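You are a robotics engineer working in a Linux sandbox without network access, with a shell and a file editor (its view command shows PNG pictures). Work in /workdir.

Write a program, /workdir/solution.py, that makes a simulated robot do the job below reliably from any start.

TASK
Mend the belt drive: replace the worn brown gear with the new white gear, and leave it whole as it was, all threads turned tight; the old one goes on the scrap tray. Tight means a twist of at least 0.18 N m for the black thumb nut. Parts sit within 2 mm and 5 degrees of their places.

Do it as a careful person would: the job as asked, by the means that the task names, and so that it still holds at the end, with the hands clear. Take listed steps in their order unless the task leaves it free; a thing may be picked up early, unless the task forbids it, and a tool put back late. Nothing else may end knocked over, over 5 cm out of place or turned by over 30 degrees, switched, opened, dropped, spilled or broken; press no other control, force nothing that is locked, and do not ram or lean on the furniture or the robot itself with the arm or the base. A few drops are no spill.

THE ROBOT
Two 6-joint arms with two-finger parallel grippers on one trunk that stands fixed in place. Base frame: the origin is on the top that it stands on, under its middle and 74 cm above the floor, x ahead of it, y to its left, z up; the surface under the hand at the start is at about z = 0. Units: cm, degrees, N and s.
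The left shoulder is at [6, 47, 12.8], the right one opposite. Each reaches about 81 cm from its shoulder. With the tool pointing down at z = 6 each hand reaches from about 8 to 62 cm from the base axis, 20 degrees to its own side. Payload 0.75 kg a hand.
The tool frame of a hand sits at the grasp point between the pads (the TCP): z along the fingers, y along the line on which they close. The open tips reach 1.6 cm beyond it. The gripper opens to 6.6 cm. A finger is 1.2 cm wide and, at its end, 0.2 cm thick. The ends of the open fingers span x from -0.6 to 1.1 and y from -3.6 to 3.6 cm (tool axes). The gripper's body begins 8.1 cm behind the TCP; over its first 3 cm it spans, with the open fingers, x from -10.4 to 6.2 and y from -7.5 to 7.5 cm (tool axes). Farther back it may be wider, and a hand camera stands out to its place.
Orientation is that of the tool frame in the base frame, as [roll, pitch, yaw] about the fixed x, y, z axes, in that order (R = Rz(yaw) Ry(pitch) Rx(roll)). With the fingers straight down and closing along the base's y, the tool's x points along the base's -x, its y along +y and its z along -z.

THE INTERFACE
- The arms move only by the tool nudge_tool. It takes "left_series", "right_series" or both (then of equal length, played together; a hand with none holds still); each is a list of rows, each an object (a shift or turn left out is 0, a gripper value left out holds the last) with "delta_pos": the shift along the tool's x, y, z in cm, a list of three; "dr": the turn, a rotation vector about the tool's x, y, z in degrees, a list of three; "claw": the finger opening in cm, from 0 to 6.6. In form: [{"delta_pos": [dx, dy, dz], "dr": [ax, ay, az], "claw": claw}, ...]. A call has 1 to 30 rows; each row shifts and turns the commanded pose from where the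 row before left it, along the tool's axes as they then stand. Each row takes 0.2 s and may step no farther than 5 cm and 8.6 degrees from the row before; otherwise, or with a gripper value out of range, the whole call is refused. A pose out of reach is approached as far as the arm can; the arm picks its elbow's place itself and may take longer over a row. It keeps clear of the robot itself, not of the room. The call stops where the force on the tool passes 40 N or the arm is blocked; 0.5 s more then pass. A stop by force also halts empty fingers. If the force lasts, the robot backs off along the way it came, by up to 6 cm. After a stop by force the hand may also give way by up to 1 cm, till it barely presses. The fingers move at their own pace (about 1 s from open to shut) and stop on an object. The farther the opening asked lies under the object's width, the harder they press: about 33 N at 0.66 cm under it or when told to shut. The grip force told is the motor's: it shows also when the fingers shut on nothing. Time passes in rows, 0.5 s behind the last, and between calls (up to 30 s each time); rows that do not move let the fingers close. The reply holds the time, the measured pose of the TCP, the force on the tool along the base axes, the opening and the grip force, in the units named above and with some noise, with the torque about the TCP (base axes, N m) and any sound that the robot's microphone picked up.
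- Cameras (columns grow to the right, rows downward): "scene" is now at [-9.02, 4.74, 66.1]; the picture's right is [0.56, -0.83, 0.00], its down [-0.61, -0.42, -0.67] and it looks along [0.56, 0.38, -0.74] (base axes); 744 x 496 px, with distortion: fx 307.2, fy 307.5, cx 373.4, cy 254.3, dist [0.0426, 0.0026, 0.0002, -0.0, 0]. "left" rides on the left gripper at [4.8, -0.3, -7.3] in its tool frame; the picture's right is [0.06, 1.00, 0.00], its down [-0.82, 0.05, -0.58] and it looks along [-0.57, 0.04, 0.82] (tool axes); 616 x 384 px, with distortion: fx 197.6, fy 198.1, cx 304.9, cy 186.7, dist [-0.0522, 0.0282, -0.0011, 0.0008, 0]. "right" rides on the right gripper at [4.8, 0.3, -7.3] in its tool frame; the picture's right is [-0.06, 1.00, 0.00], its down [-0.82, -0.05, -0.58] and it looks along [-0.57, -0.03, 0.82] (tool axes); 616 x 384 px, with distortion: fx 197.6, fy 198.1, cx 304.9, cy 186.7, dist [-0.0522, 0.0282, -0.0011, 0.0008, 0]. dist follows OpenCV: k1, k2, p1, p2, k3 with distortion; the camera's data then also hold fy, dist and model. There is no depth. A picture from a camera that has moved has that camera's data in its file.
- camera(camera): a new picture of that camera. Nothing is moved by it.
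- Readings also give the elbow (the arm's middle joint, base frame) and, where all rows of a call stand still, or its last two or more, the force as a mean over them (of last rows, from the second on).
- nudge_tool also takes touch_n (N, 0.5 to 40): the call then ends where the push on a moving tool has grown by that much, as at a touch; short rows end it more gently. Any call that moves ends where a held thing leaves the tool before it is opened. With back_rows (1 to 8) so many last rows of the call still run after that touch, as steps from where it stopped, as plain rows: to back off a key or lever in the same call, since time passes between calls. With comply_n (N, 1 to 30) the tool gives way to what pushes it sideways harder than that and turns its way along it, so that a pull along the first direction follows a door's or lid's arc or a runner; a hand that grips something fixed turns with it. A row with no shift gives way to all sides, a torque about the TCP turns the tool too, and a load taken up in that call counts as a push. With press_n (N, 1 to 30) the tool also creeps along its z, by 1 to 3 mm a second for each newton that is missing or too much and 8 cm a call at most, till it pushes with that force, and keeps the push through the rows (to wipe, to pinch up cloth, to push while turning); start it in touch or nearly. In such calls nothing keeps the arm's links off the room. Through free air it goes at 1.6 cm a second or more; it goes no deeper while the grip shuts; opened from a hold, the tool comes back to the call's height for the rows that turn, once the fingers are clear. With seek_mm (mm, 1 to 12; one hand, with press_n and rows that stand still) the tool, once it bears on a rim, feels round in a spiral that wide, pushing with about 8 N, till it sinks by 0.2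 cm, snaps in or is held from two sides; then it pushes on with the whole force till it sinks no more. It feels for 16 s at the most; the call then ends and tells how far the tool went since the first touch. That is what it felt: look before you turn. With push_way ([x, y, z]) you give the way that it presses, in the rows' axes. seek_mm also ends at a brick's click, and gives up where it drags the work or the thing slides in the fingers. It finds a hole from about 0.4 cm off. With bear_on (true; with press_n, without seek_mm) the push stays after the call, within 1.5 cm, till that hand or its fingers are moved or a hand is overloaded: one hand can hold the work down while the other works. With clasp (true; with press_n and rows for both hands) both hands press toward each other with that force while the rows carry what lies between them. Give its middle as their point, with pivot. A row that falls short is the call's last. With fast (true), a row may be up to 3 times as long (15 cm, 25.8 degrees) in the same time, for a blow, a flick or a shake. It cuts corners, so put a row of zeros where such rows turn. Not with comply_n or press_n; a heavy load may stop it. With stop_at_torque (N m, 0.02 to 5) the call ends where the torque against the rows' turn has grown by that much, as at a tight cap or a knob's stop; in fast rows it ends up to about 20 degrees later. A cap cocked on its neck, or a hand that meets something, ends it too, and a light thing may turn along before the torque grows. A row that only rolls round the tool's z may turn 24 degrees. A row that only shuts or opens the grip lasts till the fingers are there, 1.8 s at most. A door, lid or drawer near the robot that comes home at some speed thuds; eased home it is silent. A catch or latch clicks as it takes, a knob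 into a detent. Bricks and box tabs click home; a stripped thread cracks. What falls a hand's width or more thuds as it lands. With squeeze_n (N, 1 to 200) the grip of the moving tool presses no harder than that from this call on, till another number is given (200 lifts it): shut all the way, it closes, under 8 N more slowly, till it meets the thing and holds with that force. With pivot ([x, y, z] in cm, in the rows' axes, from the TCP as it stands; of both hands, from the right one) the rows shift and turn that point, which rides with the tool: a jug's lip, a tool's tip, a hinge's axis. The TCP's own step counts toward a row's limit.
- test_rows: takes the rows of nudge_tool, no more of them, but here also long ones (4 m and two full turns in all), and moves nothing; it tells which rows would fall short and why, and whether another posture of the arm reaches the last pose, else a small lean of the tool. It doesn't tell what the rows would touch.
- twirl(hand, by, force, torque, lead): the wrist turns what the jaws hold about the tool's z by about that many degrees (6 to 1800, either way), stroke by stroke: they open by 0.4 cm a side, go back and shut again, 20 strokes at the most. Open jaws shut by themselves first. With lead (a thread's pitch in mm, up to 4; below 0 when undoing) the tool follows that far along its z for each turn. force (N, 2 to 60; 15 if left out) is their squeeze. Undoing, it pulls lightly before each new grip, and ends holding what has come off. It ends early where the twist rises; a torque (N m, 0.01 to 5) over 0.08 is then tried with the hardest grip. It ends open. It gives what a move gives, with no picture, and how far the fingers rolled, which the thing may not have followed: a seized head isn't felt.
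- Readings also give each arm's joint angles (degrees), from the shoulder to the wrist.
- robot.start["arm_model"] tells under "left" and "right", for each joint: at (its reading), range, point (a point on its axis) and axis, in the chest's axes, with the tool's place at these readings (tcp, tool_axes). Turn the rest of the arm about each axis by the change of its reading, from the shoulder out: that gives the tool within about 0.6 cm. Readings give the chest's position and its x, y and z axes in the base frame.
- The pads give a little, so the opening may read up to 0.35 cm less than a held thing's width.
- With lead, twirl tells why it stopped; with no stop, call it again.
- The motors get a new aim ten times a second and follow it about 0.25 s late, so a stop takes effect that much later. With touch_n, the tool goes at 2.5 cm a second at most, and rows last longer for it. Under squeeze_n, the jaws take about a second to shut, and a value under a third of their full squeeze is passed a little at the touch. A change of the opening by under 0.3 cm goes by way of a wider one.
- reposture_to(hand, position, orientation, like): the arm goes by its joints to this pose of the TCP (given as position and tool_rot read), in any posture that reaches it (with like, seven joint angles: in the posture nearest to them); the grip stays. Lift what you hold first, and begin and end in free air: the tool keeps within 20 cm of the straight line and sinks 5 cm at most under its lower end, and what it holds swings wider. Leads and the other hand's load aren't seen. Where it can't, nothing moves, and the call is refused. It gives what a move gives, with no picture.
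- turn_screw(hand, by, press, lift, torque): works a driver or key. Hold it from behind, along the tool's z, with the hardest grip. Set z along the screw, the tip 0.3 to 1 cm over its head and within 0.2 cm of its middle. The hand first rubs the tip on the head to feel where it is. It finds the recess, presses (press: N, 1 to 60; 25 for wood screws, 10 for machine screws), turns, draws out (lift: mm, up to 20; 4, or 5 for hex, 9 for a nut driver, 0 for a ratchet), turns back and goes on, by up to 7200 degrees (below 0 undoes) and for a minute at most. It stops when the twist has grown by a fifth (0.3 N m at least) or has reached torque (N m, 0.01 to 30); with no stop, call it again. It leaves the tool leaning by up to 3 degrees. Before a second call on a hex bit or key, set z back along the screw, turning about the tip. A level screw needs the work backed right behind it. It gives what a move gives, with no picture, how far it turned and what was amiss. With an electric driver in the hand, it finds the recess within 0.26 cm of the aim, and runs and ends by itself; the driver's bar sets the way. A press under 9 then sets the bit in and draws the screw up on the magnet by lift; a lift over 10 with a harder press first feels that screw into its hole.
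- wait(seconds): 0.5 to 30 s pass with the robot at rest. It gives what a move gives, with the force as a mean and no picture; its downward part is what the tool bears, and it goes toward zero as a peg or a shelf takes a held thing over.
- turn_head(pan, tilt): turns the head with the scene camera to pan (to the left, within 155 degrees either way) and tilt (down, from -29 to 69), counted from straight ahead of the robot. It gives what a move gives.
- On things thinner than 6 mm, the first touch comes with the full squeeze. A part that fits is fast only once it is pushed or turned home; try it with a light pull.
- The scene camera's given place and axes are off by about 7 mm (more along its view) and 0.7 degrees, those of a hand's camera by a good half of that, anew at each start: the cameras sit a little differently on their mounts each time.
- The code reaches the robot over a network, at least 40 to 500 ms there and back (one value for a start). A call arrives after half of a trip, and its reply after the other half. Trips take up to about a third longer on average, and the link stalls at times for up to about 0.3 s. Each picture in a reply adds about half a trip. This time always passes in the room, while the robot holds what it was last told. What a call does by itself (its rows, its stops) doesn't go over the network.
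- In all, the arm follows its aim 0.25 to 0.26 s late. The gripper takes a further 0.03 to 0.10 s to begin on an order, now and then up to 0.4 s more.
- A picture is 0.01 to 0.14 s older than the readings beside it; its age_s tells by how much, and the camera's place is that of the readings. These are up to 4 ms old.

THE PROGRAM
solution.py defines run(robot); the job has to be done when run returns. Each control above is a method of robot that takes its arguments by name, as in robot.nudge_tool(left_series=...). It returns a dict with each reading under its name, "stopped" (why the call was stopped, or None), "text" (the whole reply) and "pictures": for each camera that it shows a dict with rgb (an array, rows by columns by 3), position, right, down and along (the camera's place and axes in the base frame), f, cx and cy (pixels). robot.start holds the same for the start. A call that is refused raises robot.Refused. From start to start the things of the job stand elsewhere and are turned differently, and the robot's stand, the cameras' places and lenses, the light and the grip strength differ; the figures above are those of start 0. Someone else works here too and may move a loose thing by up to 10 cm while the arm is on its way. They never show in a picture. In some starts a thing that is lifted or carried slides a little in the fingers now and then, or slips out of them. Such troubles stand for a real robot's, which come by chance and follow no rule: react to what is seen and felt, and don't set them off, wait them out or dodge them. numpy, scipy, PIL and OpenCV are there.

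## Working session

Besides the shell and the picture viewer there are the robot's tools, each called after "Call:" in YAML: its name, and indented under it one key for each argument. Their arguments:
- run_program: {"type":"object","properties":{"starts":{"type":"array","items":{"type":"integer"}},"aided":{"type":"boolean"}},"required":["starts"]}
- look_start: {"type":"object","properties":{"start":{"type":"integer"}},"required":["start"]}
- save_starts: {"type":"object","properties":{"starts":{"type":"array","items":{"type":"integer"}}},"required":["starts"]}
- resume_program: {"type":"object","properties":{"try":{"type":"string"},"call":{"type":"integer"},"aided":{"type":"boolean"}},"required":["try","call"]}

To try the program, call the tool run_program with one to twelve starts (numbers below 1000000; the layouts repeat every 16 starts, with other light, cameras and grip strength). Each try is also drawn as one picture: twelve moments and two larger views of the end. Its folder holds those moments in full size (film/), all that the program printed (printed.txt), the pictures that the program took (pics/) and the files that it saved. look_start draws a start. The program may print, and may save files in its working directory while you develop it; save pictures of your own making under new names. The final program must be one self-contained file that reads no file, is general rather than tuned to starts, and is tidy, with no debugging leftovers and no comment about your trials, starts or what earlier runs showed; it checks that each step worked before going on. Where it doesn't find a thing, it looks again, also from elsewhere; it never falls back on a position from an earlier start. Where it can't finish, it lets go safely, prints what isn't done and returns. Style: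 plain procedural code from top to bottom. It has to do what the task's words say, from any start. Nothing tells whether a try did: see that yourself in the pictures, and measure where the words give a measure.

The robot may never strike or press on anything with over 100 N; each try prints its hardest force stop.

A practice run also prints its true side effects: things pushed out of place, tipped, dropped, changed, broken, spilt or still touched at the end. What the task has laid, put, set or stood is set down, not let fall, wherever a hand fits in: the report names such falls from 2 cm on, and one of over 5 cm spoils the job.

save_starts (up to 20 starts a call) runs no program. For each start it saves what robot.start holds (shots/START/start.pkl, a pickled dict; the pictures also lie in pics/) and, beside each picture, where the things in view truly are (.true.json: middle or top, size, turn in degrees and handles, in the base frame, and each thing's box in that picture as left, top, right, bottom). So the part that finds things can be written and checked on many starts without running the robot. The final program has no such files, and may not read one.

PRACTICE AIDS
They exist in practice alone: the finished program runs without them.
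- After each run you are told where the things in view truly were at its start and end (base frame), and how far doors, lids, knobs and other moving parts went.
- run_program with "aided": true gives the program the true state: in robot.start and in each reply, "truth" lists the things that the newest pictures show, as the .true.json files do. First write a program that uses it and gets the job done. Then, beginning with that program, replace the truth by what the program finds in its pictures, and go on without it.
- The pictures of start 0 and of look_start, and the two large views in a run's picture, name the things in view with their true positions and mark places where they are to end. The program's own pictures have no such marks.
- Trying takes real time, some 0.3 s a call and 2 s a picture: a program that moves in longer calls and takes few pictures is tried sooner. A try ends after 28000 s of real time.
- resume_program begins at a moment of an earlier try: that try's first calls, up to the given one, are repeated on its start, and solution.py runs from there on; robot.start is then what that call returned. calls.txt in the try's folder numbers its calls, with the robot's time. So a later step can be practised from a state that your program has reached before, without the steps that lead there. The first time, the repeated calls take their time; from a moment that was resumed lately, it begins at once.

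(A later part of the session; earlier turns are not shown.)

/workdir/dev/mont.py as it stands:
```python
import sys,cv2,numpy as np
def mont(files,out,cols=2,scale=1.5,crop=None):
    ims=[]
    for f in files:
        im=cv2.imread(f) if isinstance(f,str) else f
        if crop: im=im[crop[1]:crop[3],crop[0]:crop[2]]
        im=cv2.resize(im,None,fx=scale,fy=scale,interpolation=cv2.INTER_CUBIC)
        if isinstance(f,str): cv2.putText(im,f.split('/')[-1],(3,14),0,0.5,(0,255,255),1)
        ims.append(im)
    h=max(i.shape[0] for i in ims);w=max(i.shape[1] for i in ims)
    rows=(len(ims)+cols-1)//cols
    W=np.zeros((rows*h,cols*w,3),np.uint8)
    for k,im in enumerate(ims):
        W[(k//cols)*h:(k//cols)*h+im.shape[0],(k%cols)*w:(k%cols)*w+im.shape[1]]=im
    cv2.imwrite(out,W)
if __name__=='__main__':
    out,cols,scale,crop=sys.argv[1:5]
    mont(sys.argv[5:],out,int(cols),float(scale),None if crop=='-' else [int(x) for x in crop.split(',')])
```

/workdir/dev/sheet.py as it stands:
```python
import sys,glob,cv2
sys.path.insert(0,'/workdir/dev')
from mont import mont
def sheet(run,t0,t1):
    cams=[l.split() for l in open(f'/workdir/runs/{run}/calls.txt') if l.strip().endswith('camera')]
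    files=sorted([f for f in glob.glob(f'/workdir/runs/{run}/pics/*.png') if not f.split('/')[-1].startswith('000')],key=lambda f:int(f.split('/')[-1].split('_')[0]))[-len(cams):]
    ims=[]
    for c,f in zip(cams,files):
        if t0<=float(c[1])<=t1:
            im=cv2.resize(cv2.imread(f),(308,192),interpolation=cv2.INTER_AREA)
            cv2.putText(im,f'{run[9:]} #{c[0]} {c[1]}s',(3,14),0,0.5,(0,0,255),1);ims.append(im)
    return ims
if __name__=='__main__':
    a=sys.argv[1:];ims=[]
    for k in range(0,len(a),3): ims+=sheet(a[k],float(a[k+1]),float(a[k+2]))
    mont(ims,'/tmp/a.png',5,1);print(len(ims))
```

View /tmp/a.png

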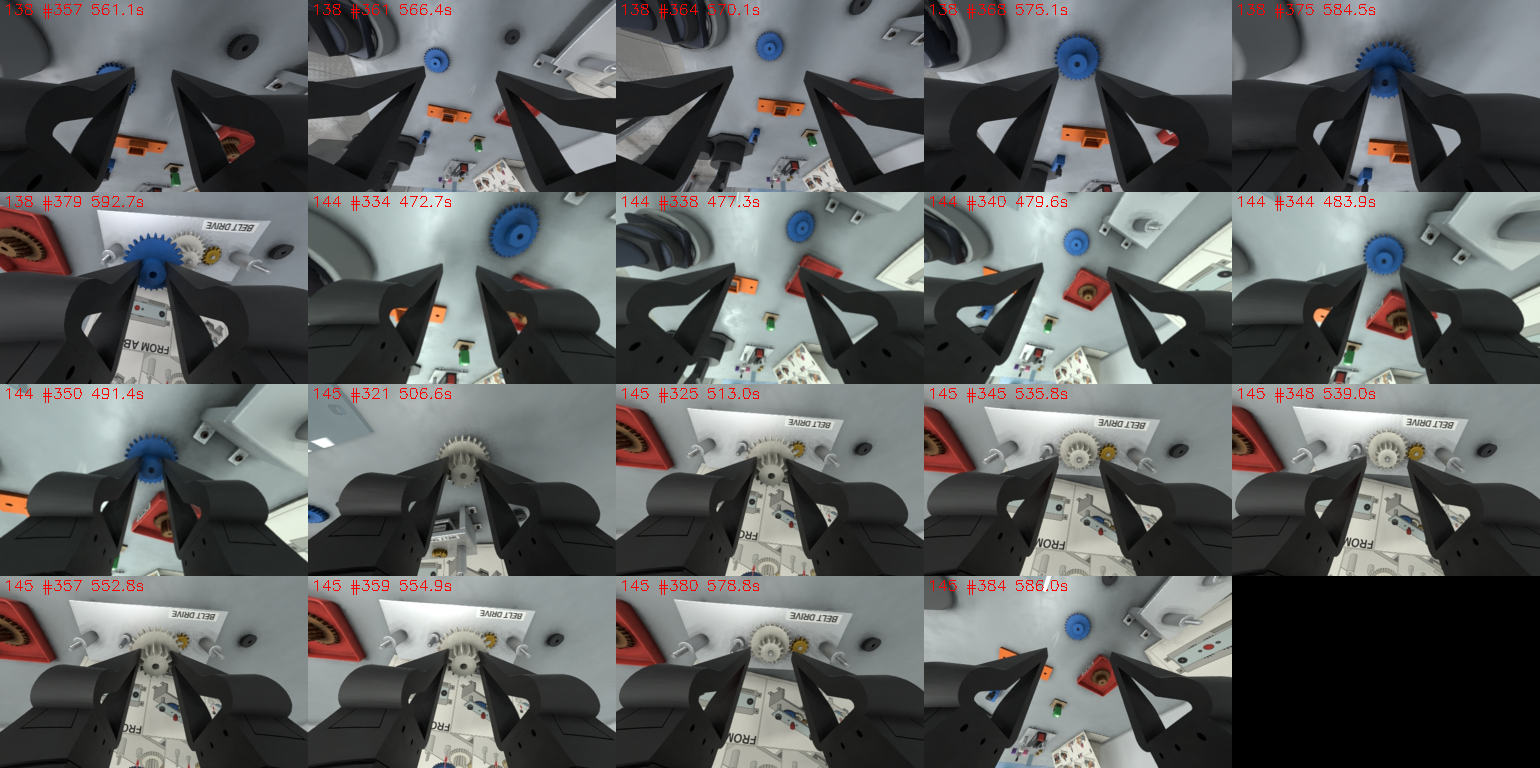

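```bash
cd /workdir && cat > tmp/a.py <<'EOF'
import glob,cv2,numpy as np
def pic(run,n):
    cams=[l.split() for l in open(f'/workdir/runs/{run}/calls.txt') if l.strip().endswith('camera')]
    files=sorted([f for f in glob.glob(f'/workdir/runs/{run}/pics/*.png') if not f.split('/')[-1].startswith('000')],key=lambda f:int(f.split('/')[-1].split('_')[0]))[-len(cams):]
    return [f for c,f in zip(cams,files) if int(c[0])==n][0]
ims=[cv2.resize(cv2.imread(pic('024_start145',n))[60:200,220:400],None,fx=3,fy=3,interpolation=cv2.INTER_CUBIC) for n in (345,348,380)]
cv2.imwrite('/tmp/a.png',np.hstack(ims))
EOF
python3 tmp/a.py; python3 - <<'EOF'
import sys; sys.path.insert(0,'/workdir/dev')
from sheet import *
mont(sheet('023_start125',365,445),'/tmp/b.png',5,1)
EOF
```

```text
(no output)
```

View /tmp/a.png

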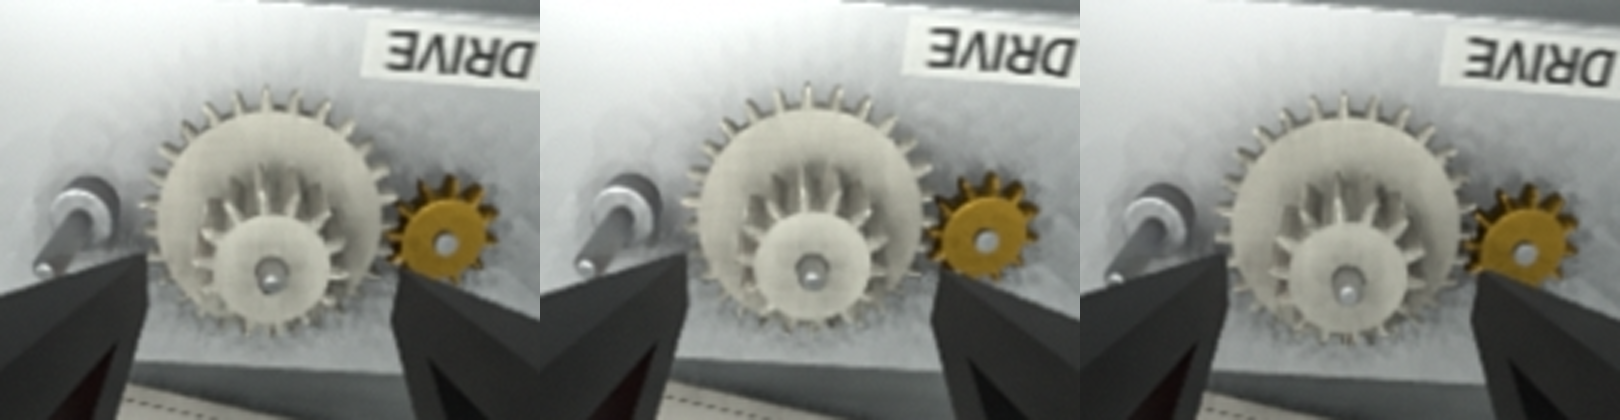

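View /tmp/b.png

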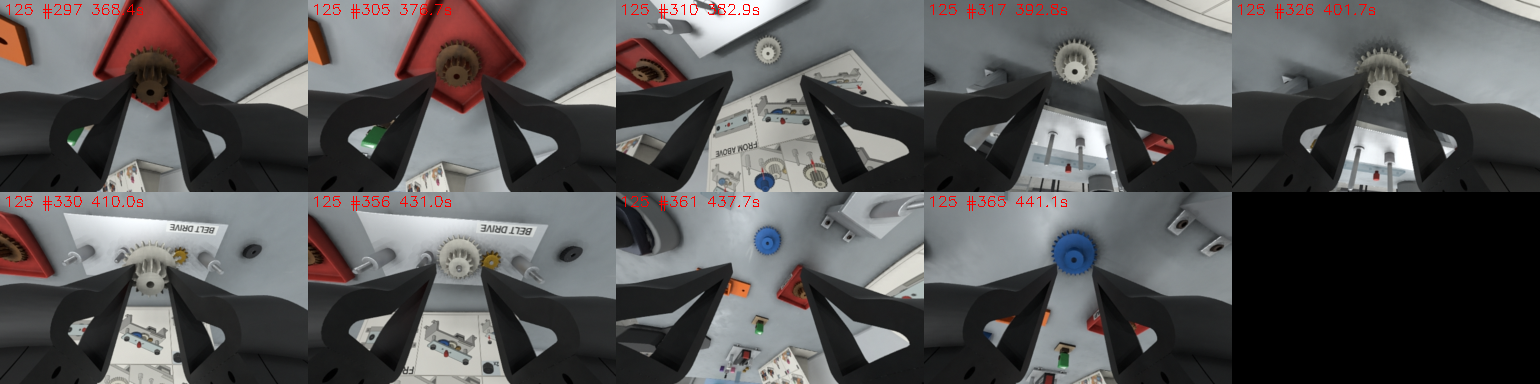

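Call:
run_program:
  starts: [148,149,150,151,152,153,154,155,156,157,158,159]

```text
start 148: the program ran to its end; ended at 814 s after 663 calls; force stops 0; side effects: none; picture: runs/025_start148/film.png
truly, at the start (base frame, cm): white gear middle [34.3, 38.9, 1.5], turned 117.0 degrees; blue gear middle [39.5, 18.5, 7.5], turned -90.0 degrees; gear cover middle [39.5, 22.0, 10.1], turned -90.0 degrees; black thumb nut middle [39.5, 30.8, 10.0], turned -90.0 degrees; black thumb nut middle [39.5, 13.2, 10.0], turned -90.0 degrees; worn brown gear middle [39.5, 22.8, 6.9], turned -90.0 degrees; scrap tray top [41.5, -5.0, 0.4], turned -93.0 degrees; drive leaflet middle [57.5, 27.8, 13.3], turned -91.0 degrees; green sensor middle [36.5, -24.5, 2.8], turned -90.0 degrees; blue pusher middle [15.0, -29.0, 2.5], turned -98.0 degrees; sensor stand middle [36.5, -24.5, 0.9], turned -90.0 degrees
truly, at the end (base frame, cm): white gear middle [39.5, 22.8, 6.9], turned 131.0 degrees; blue gear middle [39.5, 18.5, 7.5], turned -86.0 degrees; gear cover middle [39.5, 22.0, 10.1], turned -90.0 degrees; black thumb nut middle [39.5, 30.8, 10.0], turned 173.0 degrees; black thumb nut middle [39.5, 13.2, 10.0], turned -156.0 degrees; worn brown gear middle [41.0, -5.0, 1.9], turned -109.0 degrees; scrap tray top [41.5, -5.0, 0.4], turned -93.0 degrees; scrap tray middle [41.5, -5.0, 1.1], turned -93.0 degrees; orange bridge middle [21.0, -13.0, 1.1], turned -86.0 degrees; green sensor middle [36.5, -24.5, 2.8], turned -90.0 degrees; sensor stand middle [36.5, -24.5, 0.9], turned -90.0 degrees; drive leaflet middle [57.5, 27.8, 13.3], turned -91.0 degrees; blue pusher middle [15.0, -29.0, 2.5], turned -98.0 degrees
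second nut: turned tight with 0.33 N m
first nut: turned tight with 0.34 N m
The belt drive is mended.

start 149: the program ran to its end; ended at 811 s after 594 calls; force stops 0; side effects: none; picture: runs/025_start149/film.png
truly, at the start (base frame, cm): white gear middle [38.9, 21.6, 1.5], turned 97.0 degrees; blue gear middle [29.5, 23.5, 7.5], turned -90.0 degrees; gear cover middle [29.5, 27.0, 10.1], turned -90.0 degrees; black thumb nut middle [29.5, 35.8, 10.0], turned -90.0 degrees; black thumb nut middle [29.5, 18.2, 10.0], turned -90.0 degrees; worn brown gear middle [29.5, 27.8, 6.9], turned -90.0 degrees; scrap tray top [31.5, 0.0, 0.4], turned -93.0 degrees; feeder leaflet middle [57.4, -54.0, 13.3], turned -90.0 degrees; drive leaflet middle [55.6, 18.2, 13.3], turned -95.0 degrees; green sensor middle [26.5, -19.5, 2.8], turned -90.0 degrees; sensor stand middle [26.5, -19.5, 0.9], turned -90.0 degrees
truly, at the end (base frame, cm): white gear middle [29.5, 27.7, 6.9], turned -106.0 degrees; blue gear middle [29.5, 23.5, 7.5], turned -91.0 degrees; gear cover middle [29.5, 27.0, 10.1], turned -90.0 degrees; black thumb nut middle [29.5, 35.8, 10.0], turned -171.0 degrees; black thumb nut middle [29.5, 18.2, 10.0], turned -148.0 degrees; worn brown gear middle [31.1, -0.1, 1.9], turned -152.0 degrees; scrap tray top [31.5, 0.0, 0.4], turned -93.0 degrees; scrap tray middle [31.5, 0.0, 1.1], turned -93.0 degrees; green sensor middle [26.5, -19.5, 2.8], turned -90.0 degrees; sensor stand middle [26.5, -19.5, 0.9], turned -90.0 degrees; orange bridge middle [11.0, -8.0, 1.1], turned -86.0 degrees; drive leaflet middle [55.6, 18.2, 13.3], turned -95.0 degrees; feeder leaflet middle [57.4, -54.0, 13.3], turned -90.0 degrees; blue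 pusher middle [5.0, -24.0, 2.5], turned -98.0 degrees
second nut: it isn't where it was
second nut: turned tight with 0.34 N m
first nut: turned tight with 0.34 N m
The belt drive is mended.

start 150: the program ran to its end; ended at 799 s after 615 calls; force stops 0; side effects: none; picture: runs/025_start150/film.png
truly, at the start (base frame, cm): white gear middle [35.2, 33.2, 1.5], turned -158.0 degrees; blue gear middle [24.5, 18.5, 7.5], turned -90.0 degrees; gear cover middle [24.5, 22.0, 10.1], turned -90.0 degrees; black thumb nut middle [24.5, 30.8, 10.0], turned -90.0 degrees; black thumb nut middle [24.5, 13.2, 10.0], turned -90.0 degrees; worn brown gear middle [24.5, 22.8, 6.9], turned -90.0 degrees; scrap tray top [26.5, -5.0, 0.4], turned -93.0 degrees; feeder leaflet middle [52.4, -59.0, 13.3], turned -90.0 degrees; green sensor middle [21.5, -24.5, 2.8], turned -90.0 degrees; sensor stand middle [21.5, -24.5, 0.9], turned -90.0 degrees; drive leaflet middle [51.3, 16.3, 13.3], turned -89.0 degrees
truly, at the end (base frame, cm): white gear middle [24.4, 22.8, 6.9], turned 151.0 degrees; blue gear middle [24.5, 18.5, 7.5], turned -91.0 degrees; gear cover middle [24.5, 22.0, 10.1], turned -90.0 degrees; black thumb nut middle [24.5, 30.8, 10.0], turned -156.0 degrees; black thumb nut middle [24.5, 13.2, 10.0], turned -138.0 degrees; worn brown gear middle [26.7, -5.3, 1.9], turned -106.0 degrees; scrap tray top [26.5, -5.0, 0.4], turned -93.0 degrees; scrap tray middle [26.5, -5.0, 1.1], turned -93.0 degrees; green sensor middle [21.5, -24.5, 2.8], turned -90.0 degrees; sensor stand middle [21.5, -24.5, 0.9], turned -90.0 degrees; orange bridge middle [6.0, -13.0, 1.1], turned -86.0 degrees; drive leaflet middle [51.3, 16.3, 13.3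], turned -89.0 degrees; feeder leaflet middle [52.4, -59.0, 13.3], turned -90.0 degrees; blue pusher middle [0.0, -29.0, 2.5], turned -98.0 degrees
second nut: turned tight with 0.36 N m
first nut: turned tight with 0.33 N m
The belt drive is mended.

start 151: the program ran to its end; ended at 848 s after 619 calls; force stops 0; side effects: none; picture: runs/025_start151/film.png
truly, at the start (base frame, cm): white gear middle [18.6, 32.9, 1.5], turned -29.0 degrees; blue gear middle [29.5, 23.5, 7.5], turned -90.0 degrees; gear cover middle [29.5, 27.0, 10.1], turned -90.0 degrees; black thumb nut middle [29.5, 35.8, 10.0], turned -90.0 degrees; black thumb nut middle [29.5, 18.2, 10.0], turned -90.0 degrees; worn brown gear middle [29.5, 27.8, 6.9], turned -90.0 degrees; scrap tray top [31.5, 0.0, 0.4], turned -93.0 degrees; feeder leaflet middle [57.4, -54.0, 13.3], turned -90.0 degrees; drive leaflet middle [52.2, 24.4, 13.3], turned -89.0 degrees; green sensor middle [26.5, -19.5, 2.8], turned -90.0 degrees; sensor stand middle [26.5, -19.5, 0.9], turned -90.0 degrees
truly, at the end (base frame, cm): white gear middle [29.5, 27.7, 6.9], turned 16.0 degrees; blue gear middle [29.5, 23.5, 7.5], turned -90.0 degrees; gear cover middle [29.5, 26.9, 10.1], turned -90.0 degrees; black thumb nut middle [29.5, 35.8, 10.0], turned -157.0 degrees; black thumb nut middle [29.5, 18.2, 10.0], turned -148.0 degrees; worn brown gear middle [31.4, 0.0, 1.9], turned -156.0 degrees; scrap tray top [31.5, 0.0, 0.4], turned -93.0 degrees; scrap tray middle [31.5, 0.0, 1.1], turned -93.0 degrees; green sensor middle [26.5, -19.5, 2.8], turned -90.0 degrees; sensor stand middle [26.5, -19.5, 0.9], turned -90.0 degrees; orange bridge middle [11.0, -8.0, 1.1], turned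 -86.0 degrees; drive leaflet middle [52.2, 24.4, 13.3], turned -89.0 degrees; feeder leaflet middle [57.4, -54.0, 13.3], turned -90.0 degrees; blue pusher middle [5.0, -24.0, 2.5], turned -98.0 degrees
brown gear: it slipped out of the fingers
second nut: turned tight with 0.35 N m
first nut: turned tight with 0.35 N m
The belt drive is mended.

start 152: the program ran to its end; ended at 882 s after 682 calls; force stops 0; side effects: none; picture: runs/025_start152/film.png
truly, at the start (base frame, cm): white gear middle [11.7, 32.9, 1.5], turned -100.0 degrees; blue gear middle [29.5, 13.5, 7.5], turned -90.0 degrees; gear cover middle [29.5, 17.0, 10.1], turned -90.0 degrees; black thumb nut middle [29.5, 25.8, 10.0], turned -90.0 degrees; black thumb nut middle [29.5, 8.2, 10.0], turned -90.0 degrees; worn brown gear middle [29.5, 17.8, 6.9], turned -90.0 degrees; scrap tray top [31.5, -10.0, 0.4], turned -93.0 degrees; green sensor middle [26.5, -29.5, 2.8], turned -90.0 degrees; drive leaflet middle [51.0, 20.5, 13.3], turned -88.0 degrees; sensor stand middle [26.5, -29.5, 0.9], turned -90.0 degrees; feeder leaflet middle [57.4, -64.0, 13.3], turned -90.0 degrees; blue pusher middle [5.0, -34.0, 2.5], turned -98.0 degrees
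truly, at the end (base frame, cm): white gear middle [29.5, 17.8, 6.9], turned -25.0 degrees; blue gear middle [29.5, 13.5, 7.5], turned -85.0 degrees; gear cover middle [29.5, 17.1, 10.1], turned -90.0 degrees; black thumb nut middle [29.5, 25.8, 10.0], turned -159.0 degrees; black thumb nut middle [29.5, 8.2, 10.0], turned 101.0 degrees; worn brown gear middle [31.5, -10.1, 1.9], turned -105.0 degrees; scrap tray top [31.5, -10.0, 0.4], turned -93.0 degrees; scrap tray middle [31.5, -10.0, 1.1], turned -93.0 degrees; orange bridge middle [11.0, -18.0, 1.1], turned -86.0 degrees; green sensor middle [26.5, -29.5, 2.8], turned -90.0 degrees; sensor stand middle [26.5, -29.5, 0.9], turned -90.0 degrees; drive leaflet middle [51.0, 20.5, 13.3], turned -88.0 degrees; feeder leaflet middle [57.4, -64.0, 13.3], turned -90.0 degrees; blue pusher middle [5.0, -34.0, 2.5], turned -98.0 degrees
second nut: turned tight with 0.36 N m
first nut: turned tight with 0.39 N m
The belt drive is mended.

start 153: the program ran to its end; ended at 902 s after 620 calls; force stops 0; side effects: none; picture: runs/025_start153/film.png
truly, at the start (base frame, cm): white gear middle [12.0, 17.0, 1.5], turned -155.0 degrees; blue gear middle [29.5, 23.5, 7.5], turned -90.0 degrees; gear cover middle [29.5, 27.0, 10.1], turned -90.0 degrees; black thumb nut middle [29.5, 35.8, 10.0], turned -90.0 degrees; black thumb nut middle [29.5, 18.2, 10.0], turned -90.0 degrees; worn brown gear middle [29.5, 27.8, 6.9], turned -90.0 degrees; scrap tray top [31.5, 0.0, 0.4], turned -93.0 degrees; drive leaflet middle [51.7, 34.3, 13.3], turned -102.0 degrees; feeder leaflet middle [57.4, -54.0, 13.3], turned -90.0 degrees; green sensor middle [26.5, -19.5, 2.8], turned -90.0 degrees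; sensor stand middle [26.5, -19.5, 0.9], turned -90.0 degrees
truly, at the end (base frame, cm): white gear middle [29.5, 27.7, 6.9], turned -74.0 degrees; blue gear middle [29.5, 23.5, 7.5], turned -89.0 degrees; gear cover middle [29.5, 26.9, 10.1], turned -90.0 degrees; black thumb nut middle [29.5, 35.8, 10.0], turned 161.0 degrees; black thumb nut middle [29.5, 18.2, 10.0], turned -155.0 degrees; worn brown gear middle [31.1, -0.1, 1.9], turned -151.0 degrees; scrap tray top [31.5, 0.0, 0.4], turned -93.0 degrees; scrap tray middle [31.5, 0.0, 1.1], turned -93.0 degrees; green sensor middle [26.5, -19.5, 2.8], turned -90.0 degrees; sensor stand middle [26.5, -19.5, 0.9], turned -90.0 degrees; orange bridge middle [11.0, -8.0, 1.1], turned -86.0 degrees; feeder leaflet middle [57.4, -54.0, 13.3], turned -90.0 degrees; drive leaflet middle [51.7, 34.3, 13.3], turned -102.0 degrees; blue pusher middle [5.0, -24.0, 2.5], turned -98.0 degrees
second nut: turned tight with 0.35 N m
first nut: turned tight with 0.35 N m
The belt drive is mended.

start 154: the program ran to its end; ended at 984 s after 758 calls; force stops 0; side effects: none; picture: runs/025_start154/film.png
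truly, at the start (base frame, cm): white gear middle [28.4, 45.5, 1.5], turned -119.0 degrees; blue gear middle [39.5, 13.5, 7.5], turned -90.0 degrees; gear cover middle [39.5, 17.0, 10.1], turned -90.0 degrees; black thumb nut middle [39.5, 25.8, 10.0], turned -90.0 degrees; black thumb nut middle [39.5, 8.2, 10.0], turned -90.0 degrees; worn brown gear middle [39.5, 17.8, 6.9], turned -90.0 degrees; scrap tray top [41.5, -10.0, 0.4], turned -93.0 degrees; drive leaflet middle [61.0, 21.7, 13.3], turned -107.0 degrees; green sensor middle [36.5, -29.5, 2.8], turned -90.0 degrees; blue pusher middle [15.0, -34.0, 2.5], turned -98.0 degrees; sensor stand middle [36.5, -29.5, 0.9], turned -90.0 degrees; orange bridge middle [21.0, -18.0, 1.1], turned -86.0 degrees
truly, at the end (base frame, cm): white gear middle [39.5, 17.7, 6.9], turned -113.0 degrees; blue gear middle [39.5, 13.5, 7.5], turned -128.0 degrees; gear cover middle [39.4, 17.0, 10.1], turned -90.0 degrees; black thumb nut middle [39.5, 25.8, 10.0], turned -163.0 degrees; black thumb nut middle [39.5, 8.2, 10.0], turned -154.0 degrees; worn brown gear middle [41.3, -10.0, 1.9], turned -107.0 degrees; scrap tray top [41.5, -10.0, 0.4], turned -93.0 degrees; scrap tray middle [41.5, -10.0, 1.1], turned -93.0 degrees; orange bridge middle [21.0, -18.0, 1.1], turned -86.0 degrees; green sensor middle [36.5, -29.5, 2.8], turned -90.0 degrees; sensor stand middle [36.5, -29.5, 0.9], turned -90.0 degrees; drive leaflet middle [61.0, 21.7, 13.3], turned -107.0 degrees; blue pusher middle [15.0, -34.0, 2.5], turned -98.0 degrees
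blue gear: it isn't where it was
second nut: turned tight with 0.35 N m
first nut: turned tight with 0.39 N m
The belt drive is mended.

start 155: the program ran to its end; ended at 888 s after 708 calls; force stops 0; side effects: none; picture: runs/025_start155/film.png
truly, at the start (base frame, cm): white gear middle [49.7, 20.2, 1.5], turned -49.0 degrees; blue gear middle [39.5, 13.5, 7.5], turned -90.0 degrees; gear cover middle [39.5, 17.0, 10.1], turned -90.0 degrees; black thumb nut middle [39.5, 25.8, 10.0], turned -90.0 degrees; black thumb nut middle [39.5, 8.2, 10.0], turned -90.0 degrees; worn brown gear middle [39.5, 17.8, 6.9], turned -90.0 degrees; scrap tray top [41.5, -10.0, 0.4], turned -93.0 degrees; green sensor middle [36.5, -29.5, 2.8], turned -90.0 degrees; drive leaflet middle [65.5, 15.8, 13.3], turned -89.0 degrees; blue pusher middle [15.0, -34.0, 2.5], turned -98.0 degrees; sensor stand middle [36.5, -29.5, 0.9], turned -90.0 degrees; orange bridge middle [21.0, -18.0, 1.1], turned -86.0 degrees
truly, at the end (base frame, cm): white gear middle [39.5, 17.7, 6.9], turned 91.0 degrees; blue gear middle [39.5, 13.5, 7.5], turned -91.0 degrees; gear cover middle [39.5, 16.9, 10.1], turned -90.0 degrees; black thumb nut middle [39.5, 25.8, 10.0], turned 104.0 degrees; black thumb nut middle [39.5, 8.2, 10.0], turned -151.0 degrees; worn brown gear middle [41.3, -10.1, 1.9], turned -107.0 degrees; scrap tray top [41.5, -10.0, 0.4], turned -93.0 degrees; scrap tray middle [41.5, -10.0, 1.1], turned -93.0 degrees; orange bridge middle [21.0, -18.0, 1.1], turned -86.0 degrees; green sensor middle [36.5, -29.5, 2.8], turned -90.0 degrees; sensor stand middle [36.5, -29.5, 0.9], turned -90.0 degrees; drive leaflet middle [65.5, 15.8, 13.3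], turned -89.0 degrees; blue pusher middle [15.0, -34.0, 2.5], turned -98.0 degrees
second nut: turned tight with 0.34 N m
first nut: turned tight with 0.34 N m
The belt drive is mended.

start 156: the program ran to its end; ended at 1152 s after 683 calls; force stops 0; side effects: none; picture: runs/025_start156/film.png
truly, at the start (base frame, cm): white gear middle [32.2, 35.8, 1.5], turned -99.0 degrees; blue gear middle [29.5, 13.5, 7.5], turned -90.0 degrees; gear cover middle [29.5, 17.0, 10.1], turned -90.0 degrees; black thumb nut middle [29.5, 25.8, 10.0], turned -90.0 degrees; black thumb nut middle [29.5, 8.2, 10.0], turned -90.0 degrees; worn brown gear middle [29.5, 17.8, 6.9], turned -90.0 degrees; scrap tray top [31.5, -10.0, 0.4], turned -93.0 degrees; green sensor middle [26.5, -29.5, 2.8], turned -90.0 degrees; sensor stand middle [26.5, -29.5, 0.9], turned -90.0 degrees; feeder leaflet middle [57.4, -64.0, 13.3], turned -90.0 degrees; drive leaflet middle [55.6, 6.6, 13.3], turned -97.0 degrees; blue pusher middle [5.0, -34.0, 2.5], turned -98.0 degrees
truly, at the end (base frame, cm): white gear middle [29.5, 17.7, 6.9], turned -74.0 degrees; blue gear middle [29.5, 13.5, 7.5], turned -89.0 degrees; gear cover middle [29.5, 17.0, 10.1], turned -90.0 degrees; black thumb nut middle [29.5, 25.8, 10.0], turned 145.0 degrees; black thumb nut middle [29.5, 8.2, 10.0], turned -139.0 degrees; worn brown gear middle [31.7, -10.0, 1.9], turned -104.0 degrees; scrap tray top [31.5, -10.0, 0.4], turned -93.0 degrees; scrap tray middle [31.5, -10.0, 1.1], turned -93.0 degrees; orange bridge middle [11.0, -18.0, 1.1], turned -86.0 degrees; green sensor middle [26.5, -29.5, 2.8], turned -90.0 degrees; drive leaflet middle [55.6, 6.6, 13.3], turned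 -97.0 degrees; sensor stand middle [26.5, -29.5, 0.9], turned -90.0 degrees; feeder leaflet middle [57.4, -64.0, 13.3], turned -90.0 degrees; blue pusher middle [5.0, -34.0, 2.5], turned -98.0 degrees
cover: it doesn't sit on its seat
second nut: turned tight with 0.34 N m
first nut: turned tight with 0.34 N m
The belt drive is mended.

start 157: the program ran to its end; ended at 882 s after 601 calls; force stops 0; side effects: none; picture: runs/025_start157/film.png
truly, at the start (base frame, cm): white gear middle [43.6, 27.8, 1.5], turned 17.0 degrees; blue gear middle [34.5, 23.5, 7.5], turned -90.0 degrees; gear cover middle [34.5, 27.0, 10.1], turned -90.0 degrees; black thumb nut middle [34.5, 35.8, 10.0], turned -90.0 degrees; black thumb nut middle [34.5, 18.2, 10.0], turned -90.0 degrees; worn brown gear middle [34.5, 27.8, 6.9], turned -90.0 degrees; scrap tray top [36.5, 0.0, 0.4], turned -93.0 degrees; drive leaflet middle [61.5, 24.2, 13.3], turned -86.0 degrees; green sensor middle [31.5, -19.5, 2.8], turned -90.0 degrees; feeder leaflet middle [62.4, -54.0, 13.3], turned -90.0 degrees; sensor stand middle [31.5, -19.5, 0.9], turned -90.0 degrees; blue pusher middle [10.0, -24.0, 2.5], turned -98.0 degrees
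truly, at the end (base frame, cm): white gear middle [34.5, 27.7, 6.9], turned 177.0 degrees; blue gear middle [34.5, 23.5, 7.5], turned -92.0 degrees; gear cover middle [34.4, 27.0, 10.1], turned -90.0 degrees; black thumb nut middle [34.5, 35.8, 10.0], turned -174.0 degrees; black thumb nut middle [34.5, 18.2, 10.0], turned -153.0 degrees; worn brown gear middle [36.8, -0.1, 1.9], turned -112.0 degrees; scrap tray top [36.5, 0.0, 0.4], turned -93.0 degrees; scrap tray middle [36.5, 0.0, 1.1], turned -93.0 degrees; green sensor middle [31.5, -19.5, 2.8], turned -90.0 degrees; orange bridge middle [16.0, -8.0, 1.1], turned -86.0 degrees; sensor stand middle [31.5, -19.5, 0.9], turned -90.0 degrees; drive leaflet middle [61.5, 24.2, 13.3], turned -86.0 degrees; feeder leaflet middle [62.4, -54.0, 13.3], turned -90.0 degrees; blue pusher middle [10.0, -24.0, 2.5], turned -98.0 degrees
second nut: turned tight with 0.34 N m
first nut: turned tight with 0.33 N m
The belt drive is mended.

start 158: the program ran to its end; ended at 730 s after 567 calls; force stops 0; side effects: none; picture: runs/025_start158/film.png
truly, at the start (base frame, cm): white gear middle [12.9, 35.2, 1.5], turned -71.0 degrees; blue gear middle [34.5, 23.5, 7.5], turned -90.0 degrees; gear cover middle [34.5, 27.0, 10.1], turned -90.0 degrees; black thumb nut middle [34.5, 35.8, 10.0], turned -90.0 degrees; black thumb nut middle [34.5, 18.2, 10.0], turned -90.0 degrees; worn brown gear middle [34.5, 27.8, 6.9], turned -90.0 degrees; scrap tray top [36.5, 0.0, 0.4], turned -93.0 degrees; drive leaflet middle [55.4, 39.3, 13.3], turned -103.0 degrees; green sensor middle [31.5, -19.5, 2.8], turned -90.0 degrees; feeder leaflet middle [62.4, -54.0, 13.3], turned -90.0 degrees; sensor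 stand middle [31.5, -19.5, 0.9], turned -90.0 degrees; blue pusher middle [10.0, -24.0, 2.5], turned -98.0 degrees
truly, at the end (base frame, cm): white gear middle [34.5, 27.8, 6.9], turned -11.0 degrees; blue gear middle [34.5, 23.5, 7.5], turned -90.0 degrees; gear cover middle [34.6, 27.0, 10.1], turned -90.0 degrees; black thumb nut middle [34.5, 35.8, 10.0], turned -170.0 degrees; black thumb nut middle [34.5, 18.2, 10.0], turned -152.0 degrees; worn brown gear middle [36.8, -0.1, 1.9], turned -113.0 degrees; scrap tray top [36.5, 0.0, 0.4], turned -93.0 degrees; scrap tray middle [36.5, 0.0, 1.1], turned -93.0 degrees; green sensor middle [31.5, -19.5, 2.8], turned -90.0 degrees; orange bridge middle [16.0, -8.0, 1.1], turned -86.0 degrees; sensor stand middle [31.5, -19.5, 0.9], turned -90.0 degrees; feeder leaflet middle [62.4, -54.0, 13.3], turned -90.0 degrees; blue pusher middle [10.0, -24.0, 2.5], turned -98.0 degrees; drive leaflet middle [55.4, 39.3, 13.3], turned -103.0 degrees
second nut: turned tight with 0.33 N m
first nut: turned tight with 0.34 N m
The belt drive is mended.

start 159: the program ran to its end; ended at 992 s after 619 calls; force stops 0; side effects: none; picture: runs/025_start159/film.png
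truly, at the start (base frame, cm): white gear middle [34.8, 48.8, 1.5], turned 65.0 degrees; blue gear middle [34.5, 18.5, 7.5], turned -90.0 degrees; gear cover middle [34.5, 22.0, 10.1], turned -90.0 degrees; black thumb nut middle [34.5, 30.8, 10.0], turned -90.0 degrees; black thumb nut middle [34.5, 13.2, 10.0], turned -90.0 degrees; worn brown gear middle [34.5, 22.8, 6.9], turned -90.0 degrees; scrap tray top [36.5, -5.0, 0.4], turned -93.0 degrees; green sensor middle [31.5, -24.5, 2.8], turned -90.0 degrees; sensor stand middle [31.5, -24.5, 0.9], turned -90.0 degrees; drive leaflet middle [58.5, 25.2, 13.3], turned -83.0 degrees; blue pusher middle [10.0, -29.0, 2.5], turned -98.0 degrees; feeder leaflet middle [62.4, -59.0, 13.3], turned -90.0 degrees
truly, at the end (base frame, cm): white gear middle [34.5, 22.7, 6.9], turned 66.0 degrees; blue gear middle [34.5, 18.5, 7.5], turned -93.0 degrees; gear cover middle [34.6, 21.9, 10.1], turned -90.0 degrees; black thumb nut middle [34.5, 30.8, 10.0], turned -165.0 degrees; black thumb nut middle [34.5, 13.2, 10.0], turned -153.0 degrees; worn brown gear middle [36.3, -4.9, 1.9], turned -109.0 degrees; scrap tray top [36.5, -5.0, 0.4], turned -93.0 degrees; scrap tray middle [36.5, -5.0, 1.1], turned -93.0 degrees; green sensor middle [31.5, -24.5, 2.8], turned -90.0 degrees; orange bridge middle [16.0, -13.0, 1.1], turned -86.0 degrees; sensor stand middle [31.5, -24.5, 0.9], turned -90.0 degrees; drive leaflet middle [58.5, 25.2, 13.3], turned -83.0 degrees; blue pusher middle [10.0, -29.0, 2.5], turned -98.0 degrees; feeder leaflet middle [62.4, -59.0, 13.3], turned -90.0 degrees
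second nut: turned tight with 0.35 N m
first nut: turned tight with 0.36 N m
The belt drive is mended.
```

```bash
cd /workdir; for s in 149 151 154 156; do awk '/camera/{if($2>280&&$2<760) printf "%d ", $2}' runs/025_start$s/calls.txt; echo; done; python3 dev/sheet.py 025_start151 340 410
```

```text
284 294 294 302 309 316 325 331 340 346 354 361 370 376 384 406 412 416 422 428 449 456 461 467 473 492 499 503 507 509 515 524 530 542 554 570 583 596 608 624 645 655 661 665 675 680 688 700 714 725 738 752 
283 293 299 307 307 314 322 328 337 344 358 371 378 387 394 398 407 412 428 431 437 444 448 455 462 479 486 494 502 508 527 533 537 545 551 565 580 595 609 622 635 652 671 683 689 693 701 706 719 733 746 758 
294 309 320 328 328 335 350 356 366 367 373 387 395 405 412 421 429 442 451 455 463 469 493 500 504 509 510 512 519 526 533 550 557 564 577 583 601 607 613 624 631 643 646 652 673 689 705 730 749 
288 309 320 332 344 344 353 364 373 384 385 395 415 424 436 445 461 469 483 493 499 507 514 545 554 559 569 577 605 615 621 638 646 677 680 694 697 727 734 740 753 
8
```

View /tmp/a.png

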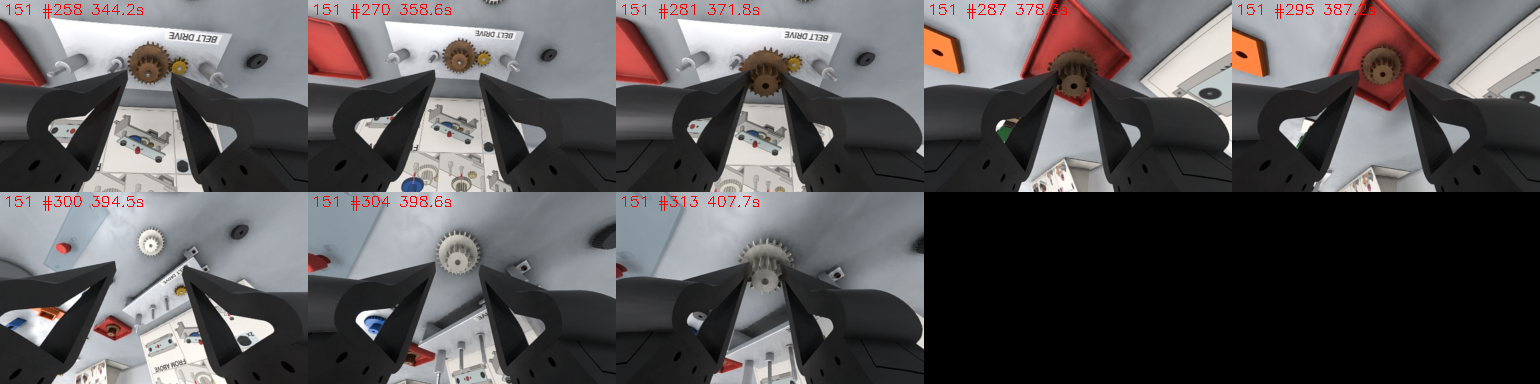

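```bash
cd /workdir && python3 dev/sheet.py 025_start149 498 516 025_start154 499 513 025_start156 670 728; cmp solution.py runs/025_start151/solution.py && cmp solution.py runs/024_start136/solution.py && echo same; grep -n -i -E "DEV|note\(|truth|start [0-9]|trial|open\(|pickle|debug" solution.py; grep -n "print(" solution.py
```

```text
15
same
1029:def find_in_the_open(job, name):
1054:        find_in_the_open(job, name)
1181:            print(f"{name}: turned tight with {twist:.2f} N m")
1266:            print(f"{name}: {setback}")
1278:        print("Not done:", ", ".join(f"{step.__name__.replace('_', ' ')} ({name})" for step, name in to_do))
1280:        print("The belt drive is mended.")
```

View /tmp/a.png

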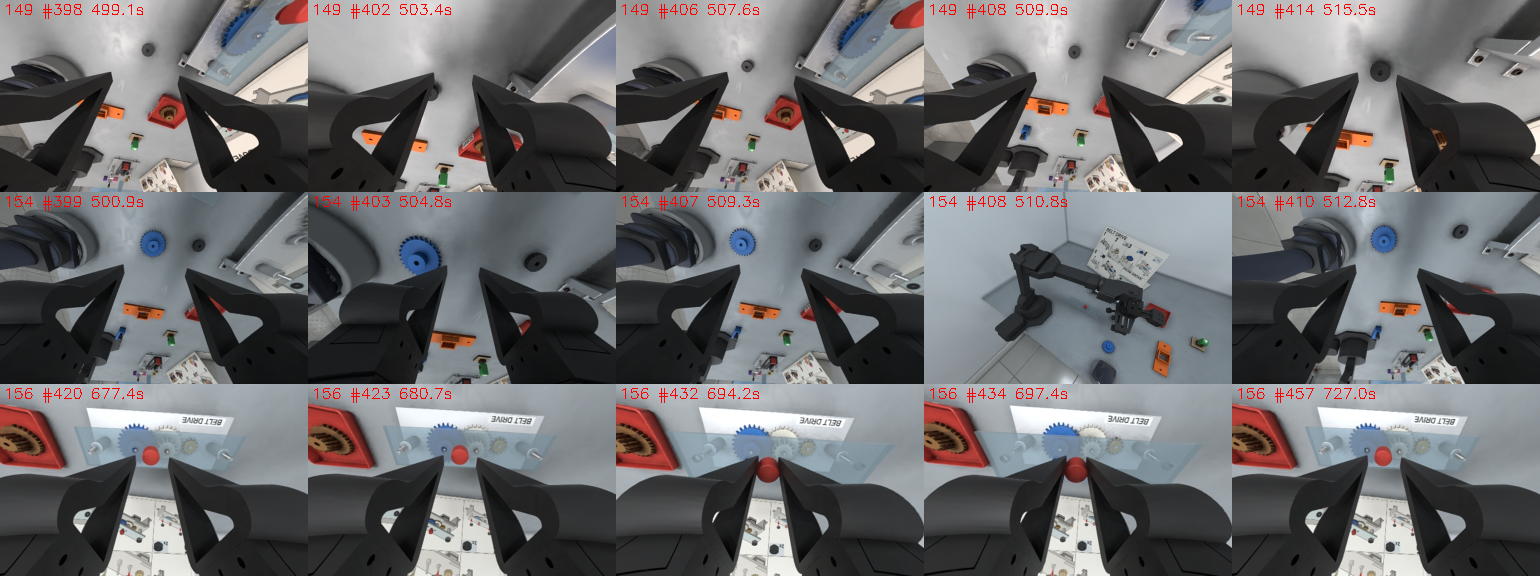

